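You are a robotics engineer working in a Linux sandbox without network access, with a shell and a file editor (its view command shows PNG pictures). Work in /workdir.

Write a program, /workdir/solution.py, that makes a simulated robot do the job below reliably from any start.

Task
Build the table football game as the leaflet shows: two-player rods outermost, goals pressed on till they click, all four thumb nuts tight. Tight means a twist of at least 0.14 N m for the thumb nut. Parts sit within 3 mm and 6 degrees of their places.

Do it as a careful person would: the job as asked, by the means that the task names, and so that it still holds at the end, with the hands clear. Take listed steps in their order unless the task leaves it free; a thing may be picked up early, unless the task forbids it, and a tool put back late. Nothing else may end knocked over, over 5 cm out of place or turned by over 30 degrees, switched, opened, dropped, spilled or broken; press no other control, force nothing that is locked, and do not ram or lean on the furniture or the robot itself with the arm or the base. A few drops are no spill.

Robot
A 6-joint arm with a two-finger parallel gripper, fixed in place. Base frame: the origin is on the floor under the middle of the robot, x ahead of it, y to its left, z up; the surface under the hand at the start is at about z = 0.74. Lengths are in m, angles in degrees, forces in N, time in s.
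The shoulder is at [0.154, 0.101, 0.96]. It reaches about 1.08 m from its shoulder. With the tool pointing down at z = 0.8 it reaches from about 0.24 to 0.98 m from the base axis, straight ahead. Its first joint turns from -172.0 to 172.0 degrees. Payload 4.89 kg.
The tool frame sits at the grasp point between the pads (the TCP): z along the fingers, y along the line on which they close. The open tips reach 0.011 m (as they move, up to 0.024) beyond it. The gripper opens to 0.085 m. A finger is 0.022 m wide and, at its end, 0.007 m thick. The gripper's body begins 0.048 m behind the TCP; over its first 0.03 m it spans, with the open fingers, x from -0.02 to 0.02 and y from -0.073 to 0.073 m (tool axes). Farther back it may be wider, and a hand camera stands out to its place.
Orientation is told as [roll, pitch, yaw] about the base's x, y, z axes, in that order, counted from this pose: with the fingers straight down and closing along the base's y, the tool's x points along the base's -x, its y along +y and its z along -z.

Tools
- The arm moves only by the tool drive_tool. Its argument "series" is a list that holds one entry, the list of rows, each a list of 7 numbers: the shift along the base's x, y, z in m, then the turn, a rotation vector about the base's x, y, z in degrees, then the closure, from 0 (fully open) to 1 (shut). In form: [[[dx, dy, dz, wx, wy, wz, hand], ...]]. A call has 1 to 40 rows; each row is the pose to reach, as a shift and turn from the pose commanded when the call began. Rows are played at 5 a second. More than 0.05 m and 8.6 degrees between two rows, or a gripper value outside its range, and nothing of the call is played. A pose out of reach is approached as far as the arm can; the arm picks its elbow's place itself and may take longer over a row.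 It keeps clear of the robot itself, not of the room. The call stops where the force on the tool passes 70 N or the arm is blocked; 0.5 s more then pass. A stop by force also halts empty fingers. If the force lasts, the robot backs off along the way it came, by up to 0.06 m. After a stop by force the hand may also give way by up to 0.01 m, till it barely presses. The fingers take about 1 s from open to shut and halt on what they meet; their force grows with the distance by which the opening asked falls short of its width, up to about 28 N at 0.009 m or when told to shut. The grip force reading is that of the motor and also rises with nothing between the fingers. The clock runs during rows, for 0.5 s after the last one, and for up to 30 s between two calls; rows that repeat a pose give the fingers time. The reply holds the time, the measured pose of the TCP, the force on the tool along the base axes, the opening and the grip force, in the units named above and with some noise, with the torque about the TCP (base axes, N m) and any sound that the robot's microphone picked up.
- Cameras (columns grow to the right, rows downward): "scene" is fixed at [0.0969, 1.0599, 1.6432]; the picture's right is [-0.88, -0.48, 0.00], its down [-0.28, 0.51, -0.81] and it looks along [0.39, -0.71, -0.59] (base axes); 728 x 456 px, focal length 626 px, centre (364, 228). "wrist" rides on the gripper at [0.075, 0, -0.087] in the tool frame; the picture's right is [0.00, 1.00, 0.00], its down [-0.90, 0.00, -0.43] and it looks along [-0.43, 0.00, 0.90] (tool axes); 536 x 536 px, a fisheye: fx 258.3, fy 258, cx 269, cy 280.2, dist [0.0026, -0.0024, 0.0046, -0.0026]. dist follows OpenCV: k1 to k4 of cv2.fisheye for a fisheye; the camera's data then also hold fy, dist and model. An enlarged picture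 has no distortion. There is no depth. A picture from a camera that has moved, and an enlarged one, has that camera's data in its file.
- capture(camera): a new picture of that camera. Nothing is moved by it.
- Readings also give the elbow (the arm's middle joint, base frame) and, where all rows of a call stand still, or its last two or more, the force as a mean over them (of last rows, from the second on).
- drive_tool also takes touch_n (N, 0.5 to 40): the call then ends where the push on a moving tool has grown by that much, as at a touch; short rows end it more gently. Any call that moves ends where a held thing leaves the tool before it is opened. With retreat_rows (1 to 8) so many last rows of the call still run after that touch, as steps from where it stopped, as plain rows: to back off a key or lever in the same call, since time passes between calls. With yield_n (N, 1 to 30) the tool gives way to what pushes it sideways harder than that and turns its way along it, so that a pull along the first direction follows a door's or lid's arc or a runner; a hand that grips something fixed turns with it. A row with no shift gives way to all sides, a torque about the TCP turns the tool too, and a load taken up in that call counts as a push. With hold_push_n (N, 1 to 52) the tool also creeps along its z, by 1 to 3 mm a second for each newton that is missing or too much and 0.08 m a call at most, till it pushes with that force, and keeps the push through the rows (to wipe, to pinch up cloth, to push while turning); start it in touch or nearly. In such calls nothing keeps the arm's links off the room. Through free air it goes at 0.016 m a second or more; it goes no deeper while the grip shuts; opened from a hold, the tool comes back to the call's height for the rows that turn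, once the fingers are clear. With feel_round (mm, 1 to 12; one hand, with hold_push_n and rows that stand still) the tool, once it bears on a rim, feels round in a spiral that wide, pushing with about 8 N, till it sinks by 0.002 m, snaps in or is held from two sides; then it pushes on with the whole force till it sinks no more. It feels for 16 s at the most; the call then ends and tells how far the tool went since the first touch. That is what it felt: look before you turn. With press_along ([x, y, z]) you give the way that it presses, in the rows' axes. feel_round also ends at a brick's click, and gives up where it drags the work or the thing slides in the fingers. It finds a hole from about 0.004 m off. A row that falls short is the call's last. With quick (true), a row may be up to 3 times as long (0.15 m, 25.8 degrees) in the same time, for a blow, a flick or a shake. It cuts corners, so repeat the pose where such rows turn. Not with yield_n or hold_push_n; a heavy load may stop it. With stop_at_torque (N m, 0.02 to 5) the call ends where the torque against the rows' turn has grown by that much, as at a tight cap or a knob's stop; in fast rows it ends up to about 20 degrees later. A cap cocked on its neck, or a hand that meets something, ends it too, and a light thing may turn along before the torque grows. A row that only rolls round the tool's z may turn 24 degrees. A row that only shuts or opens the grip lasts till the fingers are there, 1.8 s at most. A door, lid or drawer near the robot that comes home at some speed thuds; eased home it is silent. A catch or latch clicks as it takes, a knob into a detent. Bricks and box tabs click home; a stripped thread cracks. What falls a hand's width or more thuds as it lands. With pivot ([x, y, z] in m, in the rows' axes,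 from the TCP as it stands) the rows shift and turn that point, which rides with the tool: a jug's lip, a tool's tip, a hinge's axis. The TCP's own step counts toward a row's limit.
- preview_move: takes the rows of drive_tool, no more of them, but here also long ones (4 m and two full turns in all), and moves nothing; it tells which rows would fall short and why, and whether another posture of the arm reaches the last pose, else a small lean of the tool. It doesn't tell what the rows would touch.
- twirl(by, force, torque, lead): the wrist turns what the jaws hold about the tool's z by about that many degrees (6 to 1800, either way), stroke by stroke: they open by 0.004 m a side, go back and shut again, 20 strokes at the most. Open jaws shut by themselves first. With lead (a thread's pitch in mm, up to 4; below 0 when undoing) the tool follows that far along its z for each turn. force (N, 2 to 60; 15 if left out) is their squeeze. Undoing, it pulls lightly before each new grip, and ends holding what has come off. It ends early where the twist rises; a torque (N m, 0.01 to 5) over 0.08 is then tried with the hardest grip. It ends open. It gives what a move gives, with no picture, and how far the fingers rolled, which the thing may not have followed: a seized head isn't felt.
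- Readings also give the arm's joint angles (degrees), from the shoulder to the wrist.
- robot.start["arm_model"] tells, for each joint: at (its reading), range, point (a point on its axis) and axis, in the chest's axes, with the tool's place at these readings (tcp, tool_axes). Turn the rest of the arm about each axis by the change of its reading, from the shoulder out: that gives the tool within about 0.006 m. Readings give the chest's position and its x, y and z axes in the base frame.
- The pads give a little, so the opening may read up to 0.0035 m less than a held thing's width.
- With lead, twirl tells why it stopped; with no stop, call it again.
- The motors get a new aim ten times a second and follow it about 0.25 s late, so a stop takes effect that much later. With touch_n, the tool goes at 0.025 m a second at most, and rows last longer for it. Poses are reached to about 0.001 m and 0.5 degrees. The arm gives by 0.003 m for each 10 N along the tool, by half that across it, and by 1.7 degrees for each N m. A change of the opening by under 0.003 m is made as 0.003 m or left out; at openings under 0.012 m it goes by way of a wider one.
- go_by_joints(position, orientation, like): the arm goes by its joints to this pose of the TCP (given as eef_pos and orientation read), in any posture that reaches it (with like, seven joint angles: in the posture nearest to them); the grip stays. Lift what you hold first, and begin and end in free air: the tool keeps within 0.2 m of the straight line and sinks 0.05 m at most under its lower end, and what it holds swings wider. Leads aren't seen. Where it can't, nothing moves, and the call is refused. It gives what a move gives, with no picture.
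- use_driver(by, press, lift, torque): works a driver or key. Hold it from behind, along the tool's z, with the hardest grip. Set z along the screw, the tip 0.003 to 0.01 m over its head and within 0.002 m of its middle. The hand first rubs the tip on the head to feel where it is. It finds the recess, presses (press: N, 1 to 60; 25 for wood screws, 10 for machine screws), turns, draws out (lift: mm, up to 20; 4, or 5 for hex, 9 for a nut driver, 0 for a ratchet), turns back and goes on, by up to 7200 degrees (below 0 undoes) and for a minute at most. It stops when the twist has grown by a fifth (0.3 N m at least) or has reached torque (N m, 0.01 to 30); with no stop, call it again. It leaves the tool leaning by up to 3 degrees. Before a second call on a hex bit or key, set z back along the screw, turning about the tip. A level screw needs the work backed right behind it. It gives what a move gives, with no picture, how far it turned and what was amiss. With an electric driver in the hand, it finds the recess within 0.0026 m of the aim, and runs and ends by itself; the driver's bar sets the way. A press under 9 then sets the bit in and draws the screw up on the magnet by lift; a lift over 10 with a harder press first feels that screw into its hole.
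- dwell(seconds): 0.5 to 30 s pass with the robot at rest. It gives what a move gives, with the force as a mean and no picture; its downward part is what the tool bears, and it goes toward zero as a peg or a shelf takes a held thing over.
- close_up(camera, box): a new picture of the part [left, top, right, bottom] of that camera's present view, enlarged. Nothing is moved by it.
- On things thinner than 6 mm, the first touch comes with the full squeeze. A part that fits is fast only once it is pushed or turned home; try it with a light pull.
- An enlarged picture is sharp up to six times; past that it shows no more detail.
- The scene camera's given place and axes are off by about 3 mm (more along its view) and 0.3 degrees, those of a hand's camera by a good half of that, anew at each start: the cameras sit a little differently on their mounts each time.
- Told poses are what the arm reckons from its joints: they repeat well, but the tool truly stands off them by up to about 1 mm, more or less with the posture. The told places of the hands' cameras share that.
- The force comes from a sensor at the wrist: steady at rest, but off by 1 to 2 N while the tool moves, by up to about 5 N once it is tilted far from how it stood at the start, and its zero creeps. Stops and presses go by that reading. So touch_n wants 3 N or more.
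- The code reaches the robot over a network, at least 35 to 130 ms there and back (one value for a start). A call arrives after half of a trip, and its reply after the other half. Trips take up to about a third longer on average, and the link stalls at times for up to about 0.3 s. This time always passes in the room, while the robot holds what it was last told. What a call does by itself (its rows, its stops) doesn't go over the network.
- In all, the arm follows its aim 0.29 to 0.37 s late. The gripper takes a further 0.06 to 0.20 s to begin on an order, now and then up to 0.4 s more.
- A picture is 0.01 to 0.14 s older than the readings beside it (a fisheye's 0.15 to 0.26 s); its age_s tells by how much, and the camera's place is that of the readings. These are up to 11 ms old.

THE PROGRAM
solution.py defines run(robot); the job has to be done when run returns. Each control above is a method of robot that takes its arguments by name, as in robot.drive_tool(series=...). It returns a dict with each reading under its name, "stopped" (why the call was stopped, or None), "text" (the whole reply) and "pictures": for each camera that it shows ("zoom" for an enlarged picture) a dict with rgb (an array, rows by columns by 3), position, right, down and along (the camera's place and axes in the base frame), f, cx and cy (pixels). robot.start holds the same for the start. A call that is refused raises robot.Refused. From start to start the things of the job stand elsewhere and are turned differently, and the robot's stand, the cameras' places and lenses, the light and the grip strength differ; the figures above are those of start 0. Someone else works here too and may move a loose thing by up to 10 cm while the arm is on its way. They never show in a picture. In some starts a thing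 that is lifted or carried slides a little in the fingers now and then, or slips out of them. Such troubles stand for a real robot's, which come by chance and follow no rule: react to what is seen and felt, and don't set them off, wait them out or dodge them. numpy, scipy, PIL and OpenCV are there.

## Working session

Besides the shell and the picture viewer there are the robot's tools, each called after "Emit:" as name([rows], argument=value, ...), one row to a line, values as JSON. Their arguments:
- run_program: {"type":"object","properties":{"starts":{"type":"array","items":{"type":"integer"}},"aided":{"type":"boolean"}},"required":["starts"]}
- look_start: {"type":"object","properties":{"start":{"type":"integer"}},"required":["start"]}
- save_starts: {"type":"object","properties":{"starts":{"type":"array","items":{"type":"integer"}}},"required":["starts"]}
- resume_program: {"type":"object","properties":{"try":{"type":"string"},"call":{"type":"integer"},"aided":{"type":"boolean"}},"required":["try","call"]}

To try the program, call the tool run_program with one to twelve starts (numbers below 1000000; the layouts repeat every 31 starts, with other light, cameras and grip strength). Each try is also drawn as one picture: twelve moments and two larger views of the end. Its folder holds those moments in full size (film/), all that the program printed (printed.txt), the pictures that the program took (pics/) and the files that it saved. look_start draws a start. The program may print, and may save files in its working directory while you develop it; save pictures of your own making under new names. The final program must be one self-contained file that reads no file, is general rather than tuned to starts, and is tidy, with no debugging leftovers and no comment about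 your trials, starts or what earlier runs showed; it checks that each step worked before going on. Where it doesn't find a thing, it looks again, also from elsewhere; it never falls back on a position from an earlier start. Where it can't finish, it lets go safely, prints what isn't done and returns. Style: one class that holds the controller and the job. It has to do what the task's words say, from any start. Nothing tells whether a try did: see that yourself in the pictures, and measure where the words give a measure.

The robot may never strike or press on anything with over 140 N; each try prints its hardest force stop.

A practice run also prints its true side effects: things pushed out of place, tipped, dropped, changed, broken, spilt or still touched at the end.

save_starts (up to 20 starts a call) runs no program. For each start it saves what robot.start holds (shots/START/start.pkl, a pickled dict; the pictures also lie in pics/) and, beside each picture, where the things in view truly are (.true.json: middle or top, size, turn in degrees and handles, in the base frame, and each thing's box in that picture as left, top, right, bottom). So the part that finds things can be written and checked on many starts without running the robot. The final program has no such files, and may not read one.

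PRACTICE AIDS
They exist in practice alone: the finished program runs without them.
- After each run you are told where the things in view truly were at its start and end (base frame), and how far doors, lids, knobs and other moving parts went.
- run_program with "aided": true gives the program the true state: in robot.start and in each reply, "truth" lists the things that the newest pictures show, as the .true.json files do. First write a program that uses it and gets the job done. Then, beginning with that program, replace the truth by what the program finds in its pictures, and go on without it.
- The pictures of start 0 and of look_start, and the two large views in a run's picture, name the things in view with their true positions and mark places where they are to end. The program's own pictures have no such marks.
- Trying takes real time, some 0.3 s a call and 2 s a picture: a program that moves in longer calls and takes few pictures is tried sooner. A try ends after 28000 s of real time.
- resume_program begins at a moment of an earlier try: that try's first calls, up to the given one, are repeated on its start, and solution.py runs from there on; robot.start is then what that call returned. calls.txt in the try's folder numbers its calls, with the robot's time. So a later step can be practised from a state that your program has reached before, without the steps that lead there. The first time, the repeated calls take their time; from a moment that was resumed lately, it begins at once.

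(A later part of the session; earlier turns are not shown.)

```bash
cd /workdir && ls && wc -l src/*.py && cat dev/build.sh dev/t1.py dev/hook.py && cat src/f_control.py
```

```text
dev
pics
runs
shots
solution.py
src
start0
  181 src/a_geometry.py
  208 src/b_models.py
  171 src/c_vision.py
  192 src/d_search.py
  143 src/e_arm.py
  550 src/f_control.py
 1445 total
#!/bin/bash
# build.sh [tail file] : concatenates the sources (and an optional test tail) into solution.py
cd /workdir; cat src/*.py $1 > solution.py


def run(robot):
    import sys; sys.path.insert(0,'/workdir/dev'); import hook
    hook.install(globals())
    g=TableFootball(hook.Spy(robot))
    if robot.start['time']>1:
        hook.restore(globals(),g,open('/workdir/dev/resume.txt').read().strip())
        g.survey=lambda:None; step=g.do_step; g.do_step=lambda s:s.part or step(s)
    g.build()
"""Development logging: wraps the robot and the fit."""
import time,re,pickle,sys,numpy as np,cv2
from scipy.spatial.transform import Rotation
LOG=None; N=[0]; T=[0.0]
def log(*a):
    global LOG
    if LOG is None: LOG=open('log.txt','w')
    print(*a,file=LOG,flush=True)
def show(p): return '(%.1f %.1f %.1f | %.2f %.2f %.2f)'%(*p[:3,3]*1000,*Rotation.from_matrix(p[:3,:3]).as_euler('xyz',degrees=True))
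class Spy:
    def __init__(s,r): s.r=r; s.start=r.start; s.Refused=r.Refused; s.n=0
    def __getattr__(s,k):
        f=getattr(s.r,k)
        def g(**a):
            s.n+=1
            try: x=f(**a)
            except Exception as e: log('#%d'%s.n,k,'REFUSED',e); raise
            o={q:v for q,v in a.items() if q!='series'}
            if k in('capture','close_up'): log('#%d'%s.n,k,o); return x
            t=x['text']; extra=[l for l in t.split('\n') if not re.match(r'(mean force|joints allow|stopped in|time|eef_pos|orientation|force|ft_torque|width|finger_force|joint angles|elbow|chest)',l) and l.strip()]
            log('#%d t%.1f'%(s.n,x['time']),k[:5],len(a['series'][0]) if 'series' in a else '',o or '',[round(v*1000,1) for v in x['eef_pos']],x['orientation'],'F',x.get('mean force',x['force']),'T',x['ft_torque'],'w%.1f'%(x['width']*1000),'g%.0f'%x['finger_force'],'STOP '+x['stopped'][:70] if x['stopped'] else '',' '.join(extra)[:400])
            return x
        return g
def install(G):
    C=G['TableFootball']
    def wrap(name,after=None):
        f=getattr(C,name,None)
        if f is None: return
        def g(self,*a,**k):
            log('>',name,*[getattr(x,'name','') for x in a])
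            r=f(self,*a,**k)
            if after: after(self,a,r)
            return r
        setattr(C,name,g)
    last={}
    look=C.look
    def mylook(self,*a,**k):
        v=look(self,*a,**k); N[0]+=1; last['v']=v; last['n']=N[0]; log('  view',N[0]); return v
    C.look=mylook
    def draw(self,items,v=None):
        v=v or last['v']; s=1.6
        im=cv2.resize(v.rgb[:,:,::-1].astype(np.uint8),None,fx=s,fy=s,interpolation=cv2.INTER_CUBIC)
        for t in items:
            e=G['visible_edges'](v,t.shape,t.pose,self.known(t),most=300)
            for u in (G['project'](v,G['carry'](t.pose,e[:,:3]))+.5)*s-.5:
                cv2.circle(im,(int(round(u[0]*16)),int(round(u[1]*16))),12,(0,255,255),-1,cv2.LINE_AA,4)
        cv2.imwrite('v%03d.jpg'%last['n'],im)
    fit=G['fit']; fits=[]
    def myfit(*a,**k):
        r=fit(*a,**k); fits.append(r); del fits[:-40]; return r
    G['fit']=myfit
    def sh(pose=None):
        r=fits[-1] if pose is None else min(fits,key=lambda r:np.abs(r[0][:3,3]-pose[:3,3]).sum())
        return 'share %.2f n %d'%r[1:]
    def a_survey(s,a,r):
        log('  correction',show(s.correction),'back',s.back)
        for t in s.things: log('  ',t.name,show(t.pose))
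        save(s)
    wrap('survey',a_survey)
    wrap('locate',lambda s,a,r:(log('   found' if r else '   NOTFOUND',show(a[0].pose),sh(a[0].pose)),draw(s,[a[0]])))
    wrap('measure_load',lambda s,a,r:(log('   held',show(s.held),sh(s.load.pose))))
    wrap('measure_board',lambda s,a,r:(log('   board',show(s.pitch.pose),sh()),draw(s,[s.pitch]+([s.load] if s.load else []))))
    wrap('sits',lambda s,a,r:(log('   off',show(G['inverse'](s.pitch.pose@a[1])@fits[-1][0]),sh(),r),draw(s,[s.pitch,a[0]])))
    wrap('search_for',lambda s,a,r:(log('   SEARCHED',show(r.pose),sh(r.pose)),draw(s,[r])))
    wrap('lower',lambda s,a,r:log('   bears at %.1f'%(1000*s.height_over(a[0]))))
    for n in ('pick','do_step','fit_in','let_go','tighten','press_home','set_aside','recover','calibrate','wiggle'): wrap(n)
    init=G['Trouble'].__init__
    G['Trouble'].__init__=lambda s,*a:(init(s,*a),log('TROUBLE',*a))[0]
    done=C.do_step
    def mystep(self,step):
        r=done(self,step); r and save(self); return r
    C.do_step=mystep
def save(g):
    n=g.robot.n
    st={'aim':g.aim,'opening':g.opening,'correction':g.correction,'table':g.table,'things':[{k:v for k,v in vars(t).items() if k!='shape'} for t in g.things],'bare':g.bare,'back':g.back,'steps':[next((i for i,t in enumerate(g.things) if t is s.part),None) for s in g.steps]}
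    pickle.dump(st,open('state%d.pkl'%n,'wb')); log('SAVED',n,'cpu %.0f'%time.process_time())
def restore(G,g,f):
    st=pickle.load(open(f,'rb'))
    for k in ('aim','opening','correction','table','bare','back'): setattr(g,k,st[k])
    P={'board':'pitch_model','leaflet':'leaflet_model','rod rack':'rod_rack_model','wall rack':'wall_rack_model','tray':'tray_model','peg board':'peg_board_model'}
    g.things=[G['Record'](**t,shape=G[P[t['name']]]() if t['name'] in P else g.kinds[t['name']].shape) for t in st['things']]
    g.pitch=g.things[0]
    for s,i in zip(g.steps,st['steps']): s.part=None if i is None else g.things[i]
    g.robot.n=int(re.findall(r'\d+',f)[-1])


class Trouble(Exception):
    """An attempt went wrong; the step can be tried again."""


class TableFootball:
    """The controller and the job."""

    HOVER = 0.085                       # how far the tool stands back to look at a part
    NUT_TORQUE = 0.25                   # N m
    STATIONS = (0.55, 0.22, -0.10, -0.40, -0.68)

    def __init__(self, robot):
        self.robot = robot
        self.reading = robot.start
        self.aim = self.tool()          # the commanded pose
        self.opening = FULL_OPENING
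        self.zero = self.wrench()
        self.correction = np.eye(4)
        self.kinds = kit()
        self.grasps = {name: grasps_of(one) for name, one in self.kinds.items()}
        self.steps = leaflet_steps()
        self.things = []
        self.pitch = self.table = self.bare = None
        self.back = np.inf              # the room's wall is beyond this x
        self.load = self.held = None    # the part in the hand and its pose in the tool's frame

    # ------------------------------------------------------------- moving

    def tool(self):
        return shift(*self.reading['eef_pos']) @ turn('xyz', *self.reading['orientation']) @ DOWN

    def wrench(self):
        return np.r_[self.reading.get('mean force', self.reading['force']), self.reading['ft_torque']]

    def holding(self):
        return abs(self.reading['width'] + 1.5 * MM - self.kinds[self.load.name].width) < 3.2 * MM

    def drive(self, poses, **options):
        """Plays the poses as rows. Returns whether the last of them was reached."""
        closure = float(np.clip(1 - self.opening / FULL_OPENING, 0, 1))
        while poses:
            rows = []
            for pose in poses[:40]:
                swing = np.degrees(motion_of(pose @ inverse(self.aim))[3:])
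                if np.linalg.norm(swing) > 170:
                    break
                rows.append([*map(float, np.r_[pose[:3, 3] - self.aim[:3, 3], swing]), closure])
            self.reading = self.robot.drive_tool(series=[rows], **options)
            line, poses = [self.aim] + poses[:len(rows)], poses[len(rows):]
            distance, angle = apart(line[-1], self.tool())
            reached = not self.reading['stopped'] and distance < 0.02 and angle < 4
            self.aim = line[-1] if reached else nearest_on(line, self.tool())
            if self.load and not self.holding():
                raise Trouble('it has left the fingers')
            if not reached:
                return False
        return True

    def move(self, pose, stride=0.03, swing=8.0, rest=0, **options):
        return self.drive(path(self.aim, pose, stride, swing) + [pose] * rest, **options)

    def set_fingers(self, opening):
        self.opening = opening
        self.drive([self.aim] * 2)

    def known(self, *without):
        return [(thing.shape, thing.pose) for thing in self.things
                if not any(thing is other for other in without)]

    @staticmethod
    def hand(opening, whole=True):
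        return hand_model(round(np.clip(opening, 0.004, FULL_OPENING) / 0.002) * 0.002, whole)

    def has_room(self, tool, opening, known, room, load=None):
        """Whether the hand, with its load, keeps that much room from the known things."""
        bodies = [(self.hand(opening), tool)] + ([(load.shape, tool @ self.held)] if load else [])
        corners = np.vstack([carry(pose, shape.corners) for shape, pose in bodies])
        return (corners[:, 0].max() < self.back and corners[:, 2].min() > TABLE
                and all(gap(*body, *other, room) >= room for body in bodies for other in known))

    def travel(self, target):
        """Goes up, across and down to the pose, high enough to clear everything."""
        start, known = self.aim, self.known(self.load)
        opening = max(self.opening, self.reading['width'])
        lowest = max(start[2, 3], target[2, 3])
        for height, inset in itertools.product(np.arange(lowest, max(lowest, 1.1) + MM, 0.015), (2.0, 0.85)):
            first, last = (within_reach(shift(z=height - pose[2, 3]) @ pose) for pose in (start, target))
            way = [first, *(shift(x=min(0, inset - pose[0, 3])) @ pose for pose in (first, last)), last]
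            if all(self.has_room(pose, opening, known, 0.018, self.load)
                   for pose in [first] + route(way, 0.025, 8)):
                break
        lifted = shift(z=min(0.04, height - start[2, 3]) if self.load else 0) @ start
        poses = route([start, lifted], 0.015, 8) + route([lifted, first], 0.04, 12) + [first]
        poses += route(way, 0.06, 15) + [last] * 2 + route([last, target], 0.03, 12) + [target] * 2
        if not self.drive(poses, quick=True):
            raise Trouble(f"the way was cut short: {self.reading['stopped']}")
        self.aim = self.aim @ small_motion(motion_of(inverse(self.aim) @ self.tool()) / 2)

    # ------------------------------------------------------------ looking

    def look(self):
        view = view_of(self.robot.capture(camera='wrist')['pictures']['wrist'], self.correction)
        view.hiders = [(self.hand(self.reading['width'], False), self.tool())]
        return view

    def look_at(self, place, height, yaw):
        """A view with the camera over the place; the yaw counts from the arm's direction."""
        pose = tool_pose([*place[:2], TABLE + height], yaw + heading(place - FIRST_JOINT) - 12)
        pose = within_reach(pose @ shift(x=-0.04))
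        while pose[2, 3] < 1.1 and not self.has_room(pose, self.opening, self.known(self.load), 0.02, self.load):
            pose = within_reach(shift(-0.015, 0, 0.015) @ pose)
        self.travel(pose)
        return self.look()

    def views_round(self, place):
        """More and more views: of the place, if one is given, and then of the whole table."""
        for height, yaw in ((0.22, 0), (0.3, 100), (0.3, -100)) if place is not None else ():
            yield self.look_at(place, height, yaw)
        for x, yaw, order in ((0.72, 100, 1), (0.45, 0, -1)):
            for y in self.STATIONS[::order]:
                yield self.look_at(np.array([x, y, TABLE]), 0.27, yaw)

    def on_table(self, place, reach=0.85):
        near = self.pitch is None or np.linalg.norm(place - self.pitch.pose[:3, 3]) < reach
        return near and cv2.pointPolygonTest(self.table, (min(place[0], 0.88), place[1]), True) > 0.005

    def add_thing(self, name, shape, views, reach=0.85, fallen=False):
        rests = shape.rests + (shape.fallen if fallen else [])
        pose = find(views, shape, rests, self.known(), lambda place: self.on_table(place, reach))
        if pose is not None:
            self.things.append(Record(name=name, shape=shape, pose=pose, seat=None))
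            return self.things[-1]

    def search_for(self, name, shape, place=None):
        """Looks for a thing from one place after another."""
        for view in self.views_round(place):
            thing = self.add_thing(name, shape, [view], fallen=True)
            if thing:
                return thing
        raise Trouble(f'the {name} is not to be seen')

    def forget(self, thing):
        self.things = [other for other in self.things if other is not thing]

    def survey(self):
        """Looks over the table, measures the camera's mount and finds everything."""
        views = []
        for y in self.STATIONS[::1 if self.aim[1, 3] > -0.1 else -1]:
            self.travel(within_reach(tool_pose([0.63, y, 1.04], -90, 8)))
            views.append(self.look())
        self.table = table_outline(views)
        self.bare = np.any([evidence(view, 'table', []) > 0 for view in views], axis=0)
        self.pitch = self.add_thing('board', pitch_model(), views) or self.search_for('board', pitch_model())
        self.calibrate()
        for view in views:
            view.pose, view.maps = view.told @ self.correction, {}
        for name, shape in (('leaflet', leaflet_model()), ('rod rack', rod_rack_model()),
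                            ('wall rack', wall_rack_model()), ('tray', tray_model())):
            self.add_thing(name, shape, views)
        self.add_thing('peg board', peg_board_model(), views, reach=1.1)
        for name, one in self.kinds.items():
            for step in self.steps:
                if step.name == name:
                    self.add_thing(name, one.shape, views)
        self.back = max(1.0, *(carry(thing.pose, thing.shape.corners)[:, 0].max() for thing in self.things)) + 0.012

    def calibrate(self):
        """Finds how the camera sits on the hand from views of the board from all round."""
        sights = []
        for yaw in (-135, -45, 45, 135):
            place = self.pitch.pose[:3, 3] + [-0.04, 0, 0.19]
            self.travel(tool_pose(place, yaw + heading(place - FIRST_JOINT) - 12))
            view = self.look()
            pose, share, _ = fit([view], self.pitch.shape, self.pitch.pose, (5, 5, 5, 1, 1, 1), 6 * MM)
            if share > 0.5:
                sights.append((view.told, inverse(view.pose) @ pose))
        level = shift(*self.pitch.pose[:2, 3], TABLE + BOARD * MM) @ turn('z', heading(self.pitch.pose[:, 0]))

        def misfit(guess):
            camera, board = small_motion(guess[:6]), level @ small_motion(guess[6:])
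            scatter = [motion_of(inverse(board) @ told @ camera @ seen) / np.repeat([0.3 * MM, 0.002], 3)
                       for told, seen in sights]
            return np.concatenate([*scatter, guess / [*[2 * MM] * 3, *[0.004] * 3, 1, 1, 0.5 * MM, 0.001, 0.001, 1]])
< truncated lines 299-355 >
...art.shape, goal, freedom, 4 * MM, self.known(part))
        distance, angle = apart(goal, pose)
        if share > 0.45:
            part.pose = pose
        return share > 0.45 and distance < 2.7 * MM and angle < 5

    # ----------------------------------------------------------- grasping

    def plan(self, part, goal=None, more=()):
        """The best way to take the part, such that it can be set at the goal if one is given; or None."""
        kind, best = self.kinds[part.name], None
        others = self.known(part) + list(more)
        for grasp in self.grasps[part.name]:
            if best and grasp.cost > best.cost:
                break
            tool = part.pose @ grasp.tool
            hover = tool @ shift(z=-self.HOVER)
            cost = grasp.cost + abs(roll_of(tool) - roll_of(self.aim)) / 400
            if (tool[2, 2] > -0.62 or best and cost > best.cost
                    or not all(map(reachable, (tool, shift(z=0.04) @ tool, hover)))
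                    or goal is not None and self.setting(part, goal, inverse(grasp.shut), others) is None):
                continue
            for spare, room, extra in ((9 * MM, 5 * MM, 0), (9 * MM, 2.5 * MM, 1.5), (4 * MM, 1.5 * MM, 4)):
                opening = min(kind.width + 2 * spare, FULL_OPENING)
                if best and cost + extra > best.cost:
                    break
                if (all(self.has_room(tool @ shift(z=-back), opening, others, room)
                        for back in (0, 0.02, 0.045, self.HOVER))
                        and self.has_room(tool, opening, [(part.shape, part.pose)], MM)):
                    best = Record(cost=cost + extra, tool=tool, hover=hover, opening=opening,
                                  held=inverse(grasp.shut))
        return best

    def setting(self, part, goal, held, known, on_stud=True):
        """The goal, turned if the part allows it, such that the hand can set the part there; or None."""
        kind, options = self.kinds[part.name], []
        off_axis = np.linalg.norm(carry(held, part.shape.middle)[:2]) > 1.5 * MM or held[2, 2] > -0.998
        if part.name == 'thumb nut' and on_stud and off_axis:
            return None
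        for yaw in range(0, 360, part.shape.period or 45):
            tool = goal @ turn('z', yaw) @ inverse(held)
            if reachable(tool) and reachable(shift(z=0.08) @ tool):
                options.append((abs(roll_of(tool)), yaw, tool))
        for _, yaw, tool in sorted(options, key=lambda option: option[:2]):
            if self.has_room(tool, kind.width + 0.01, known, 1.5 * MM):
                return goal @ turn('z', yaw)

    def pick(self, part, goal):
        """Takes the part, if it can be done in a way that suits the goal."""
        seen = False
        for _ in range(6):
            grasp = self.plan(part, goal) or self.plan(part)
            if grasp is None and seen:
                raise Trouble('there is no way to hold it')
            if grasp is None:
                view = self.look_at(part.pose[:3, 3], 0.16, 0)
            else:
                distance, angle = apart(self.aim, grasp.hover)
                self.opening = grasp.opening
                if seen and distance < 0.02 and angle < 12:
                    break
                self.travel(grasp.hover)
                view = self.look()
            seen = self.locate(part, view)
            if not seen:
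                self.forget(part)
                part = self.search_for(part.name, part.shape, part.pose[:3, 3])
        else:
            raise Trouble('it is not seen clearly')
        above = grasp.tool @ shift(z=-0.06)
        self.drive(path(self.aim, above, 0.01, 3) + path(above, grasp.tool, 0.005, 3), touch_n=7)
        if apart(self.tool(), grasp.tool)[0] > 3 * MM:
            self.move(grasp.hover)
            raise Trouble('the fingers met something')
        self.set_fingers(0)
        self.load, held = part, inverse(self.tool()) @ part.pose
        if not self.holding():
            self.load = None
            self.set_fingers(grasp.opening)
            self.move(grasp.hover)
            raise Trouble('the fingers did not get it')
        self.held = shift(held[0, 3] - grasp.held[0, 3], 0, held[2, 3] - grasp.held[2, 3]) @ grasp.held

    def let_go(self):
        part, self.load = self.load, None
        part.pose = self.tool() @ self.held
        self.set_fingers(min(self.kinds[part.name].width + 0.01, FULL_OPENING))
        self.move(self.aim @ shift(z=-0.07), 0.012)

    def free_spots(self, part):
        """Upright poses of the part on the bare table, the nearest first."""
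        others = self.known(part)
        room = cv2.distanceTransform(np.uint8(self.bare), cv2.DIST_L2, 3) * CELL
        rest = part.shape.rests[0]
        places = sorted(itertools.product(np.arange(0.36, 0.88, 0.03), np.arange(-0.6, 0.61, 0.03)),
                        key=lambda place: np.linalg.norm(place - part.pose[:2, 3]))
        places = [place for place in places if 0.38 < np.linalg.norm(place - FIRST_JOINT[:2]) < 0.82]
        for place, yaw in itertools.product(places, range(0, part.shape.period or 1, 45)):
            spot = shift(*place, TABLE) @ turn('z', yaw) @ rest
            cells = ((carry(spot, part.shape.skin)[:, :2] - PLAN_CORNER) / CELL).astype(int)
            near_game = (np.abs(carry(inverse(self.pitch.pose) @ spot, part.shape.skin)[:, :2]) < 0.21).all(1)
            if (room[cells[:, 1], cells[:, 0]].min() > 0.02 and not near_game.any()
                    and all(gap(part.shape, spot, *other, 0.035) >= 0.035 for other in others)):
                yield spot

    def set_aside(self):
        """Stands the load on the table, where it can be taken anew."""
        part = self.load
        spots = (self.setting(part, spot, self.held, self.known(part), False) for spot in self.free_spots(part))
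        spot = next((spot for spot in spots if spot is not None), None)
        if spot is None:
            raise Trouble('there is no room to set it down')
        seat = inverse(self.pitch.pose) @ spot
        self.travel(self.over(seat, 0.015))
        self.zero = self.wrench()
        self.lower(seat, 0.015, 0.015)
        self.let_go()

    # ------------------------------------------------------------ fitting

    def over(self, seat, height):
        """The tool's pose that holds the load so high over the seat."""
        return self.pitch.pose @ shift(z=height) @ seat @ inverse(self.held)

    def height_over(self, seat):
        return (inverse(self.pitch.pose) @ self.tool() @ self.held)[2, 3] - seat[2, 3]

    def borne(self):
        """Whether something holds the load up, at its middle or at an end."""
        felt = self.wrench() - self.zero
        return felt[2] > 2 or np.linalg.norm(felt[3:5]) > 0.2

    def eased(self):
        """The commanded pose, having given way sideways to the guides that the load runs in."""
        felt, place = self.wrench() - self.zero, self.aim[:3, 3]
        if np.linalg.norm(felt[:2]) < 1.5 and abs(felt[5]) < 0.12:
            return self.aim
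        return shift(*felt[:2] * 0.15 * MM) @ shift(*place) @ turn('z', felt[5] * 1.7) @ shift(*-place) @ self.aim

    def wiggle(self, size):
        """Rubs the load round on what it bears on, so that it finds its way in."""
        middle, poses = (self.aim @ self.held)[:3, 3], []
        for k in range(1, 17):
            angle, reach = k * np.pi / 4, size * min(k / 6, 1, (16 - k) / 5)
            twist = np.degrees(0.7 * reach / max(self.load.shape.radius, 0.05)) * np.sin(1.5 * angle)
            poses.append(shift(*middle + reach * np.array([np.cos(angle), np.sin(angle), 0]))
                         @ turn('z', twist) @ shift(*-middle) @ self.aim)
        self.drive(poses + poses[-1:] * 2)

    def lower(self, seat, entry, floor):
        """Feels the load down its guides till it bears, no higher than the floor over its seat."""
        snags, caught = [], False
        for _ in range(50):
            height = self.height_over(seat)
            if self.borne() and height < floor:
                return
            if height < -6 * MM:
                raise Trouble('it met nothing at its seat')
            if caught or self.borne():
                snags = [earlier for earlier in snags if earlier < height + 4 * MM] + [height]
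                if len(snags) > 5:
                    break
                self.wiggle((1 + 0.5 * len(snags)) * MM)
                caught = False
            elif entry - 4 * MM > height > 6 * MM:
                caught = not self.move(shift(z=-min(height - 2 * MM, 0.024)) @ self.eased(), 2.5 * MM, touch_n=5)
            else:
                self.move(shift(z=-2.2 * MM) @ self.eased(), 1.1 * MM, rest=2)
        raise Trouble('it does not go in')

    def line_up(self, seat):
        """Measures the load and the board, and brings the load just over its guides."""
        kind = self.kinds[self.load.name]
        self.travel(self.over(seat, max(kind.entry + 0.012, 0.075 - seat[2, 3] - kind.shape.low[2])))
        self.zero = self.wrench()
        view = self.look()
        self.measure_load(view)
        self.measure_board(view)
        aside = seat @ shift(x=-kind.stand_off)
        way = [self.aim, self.over(aside, self.height_over(seat) - 4 * MM), self.over(aside, kind.entry + 3 * MM)]
        poses = route(way, 4 * MM, 3) + route([way[-1], self.over(seat, kind.entry + 1.5 * MM)], 2 * MM, 3)
        if not self.drive(poses + poses[-1:] * 2, touch_n=7) and self.height_over(seat) > kind.entry + 6 * MM:
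            raise Trouble('something is in its way')

    def press_home(self):
        """Presses the goal on its pins till it clicks."""
        for force in (16, 24, 32, 40):
            self.drive([self.aim] * 10, hold_push_n=force)
            self.aim = shift(z=self.tool()[2, 3] - self.aim[2, 3]) @ self.aim
            if re.search('heard.*(snap|click)', self.reading['text']):
                return
        raise Trouble('it does not click')

    def twirl(self, by):
        """Turns the nut. Returns how far the fingers rolled."""
        self.reading = self.robot.twirl(by=by, force=15, torque=self.NUT_TORQUE, lead=float(np.sign(by)))
        self.aim, self.opening = self.tool(), self.reading['width']
        return self.reading['fingers rolled']

    def tighten(self):
        """Runs the nut down its stud till it is tight."""
        part, self.load = self.load, None
        stud = carry(self.tool() @ self.held, part.shape.middle)
        rolled = self.twirl(150)
        self.move(tool_pose([*stud[:2], self.aim[2, 3]], heading(-self.aim[:, 0])))
        for _ in range(6):
            rolled += self.twirl(1800)
            tight = 'twist' in (self.reading['stopped'] or '')
            if tight or rolled > 3600:
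                break
        self.load = part
        if not tight or rolled < 1200:
            raise Trouble('it does not run down its thread')

    def fit_in(self, seat):
        """Sets the load into its seat and looks whether it sits."""
        part, kind = self.load, self.kinds[self.load.name]
        self.line_up(seat)
        self.lower(seat, kind.entry, kind.bears)
        if 'goal' in part.name:
            self.press_home()
        if 'nut' in part.name:
            self.tighten()
        self.let_go()
        view = self.look()
        self.measure_board(view)
        views = itertools.chain([view], (self.look_at(part.pose[:3, 3], 0.2, yaw) for yaw in (90, -90)))
        if not any(self.sits(part, seat, view) for view in views):
            raise Trouble('it does not sit in its place')
        part.seat = inverse(self.pitch.pose) @ part.pose

    # ------------------------------------------------------------ the job

    def loose(self, name):
        return [thing for thing in self.things if thing.name == name and thing.seat is None]

    def recover(self):
        """Brings the hand into free air after a mishap, and finds a part that it has lost."""
        lost = self.load if self.load and not self.holding() else None
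        if lost:
            self.load, place = None, (self.tool() @ self.held)[:3, 3]
            self.forget(lost)
        self.move(within_reach(shift(z=0.03) @ self.aim), 0.005)
        if lost:
            self.opening = FULL_OPENING
            self.search_for(lost.name, lost.shape, place)

    def persist(self, attempt, subject):
        """Repeats the attempt until it succeeds, recovering from each mishap."""
        mishap = False
        for _ in range(12):
            try:
                if mishap:
                    mishap = False
                    self.recover()
                if attempt(subject):
                    return
            except Trouble as trouble:
                print(f'{subject.name}: {trouble}')
                mishap = True
        raise Trouble(f'{subject.name}: giving up')

    def do_step(self, step):
        """Fetches a part and fits it, or stands it aside for a better hold. Returns whether it sits."""
        goal = self.pitch.pose @ step.seat
        if self.load is None:
            parts = self.loose(step.name) or [self.search_for(step.name, self.kinds[step.name].shape)]
            self.pick(min(parts, key=lambda part: getattr(self.plan(part, goal), 'cost', np.inf)), goal)
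            step.tries = 0
        part, step.tries = self.load, step.tries + 1
        goal = self.setting(part, goal, self.held, self.known(part))
        if goal is None or step.tries > 3:
            self.set_aside()
        else:
            self.fit_in(inverse(self.pitch.pose) @ goal)
            step.part = part
        return step.part is not None

    def make_room(self, step):
        """Moves a part of this later step away if the game would grow over it. Returns whether none is left."""
        game = [(self.kinds[one.name].shape, self.pitch.pose @ one.seat) for one in self.steps if one.part is None]
        for part in self.loose(step.name) if self.load is None else ():
            if any(gap(part.shape, part.pose, *other, 0.08) < 0.08 for other in game):
                now, later = (getattr(self.plan(part, more=more), 'cost', np.inf) for more in ((), game))
                if later > now + 0.9:
                    self.pick(part, None)
                    break
        if self.load is None:
            return True
        self.set_aside()
        return False

    def build(self):
        try:
            self.survey()
            for step in self.steps[:2]:
                self.persist(self.do_step, step)
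            for step in self.steps[12:]:
                self.persist(self.make_room, step)
            for step in self.steps[2:]:
                self.persist(self.do_step, step)
        except Trouble as trouble:
            print(trouble)
        self.move(within_reach(shift(z=0.1) @ self.aim))
        print('Not done:', [step.name for step in self.steps if step.part is None])


def run(robot):
    TableFootball(robot).build()
```

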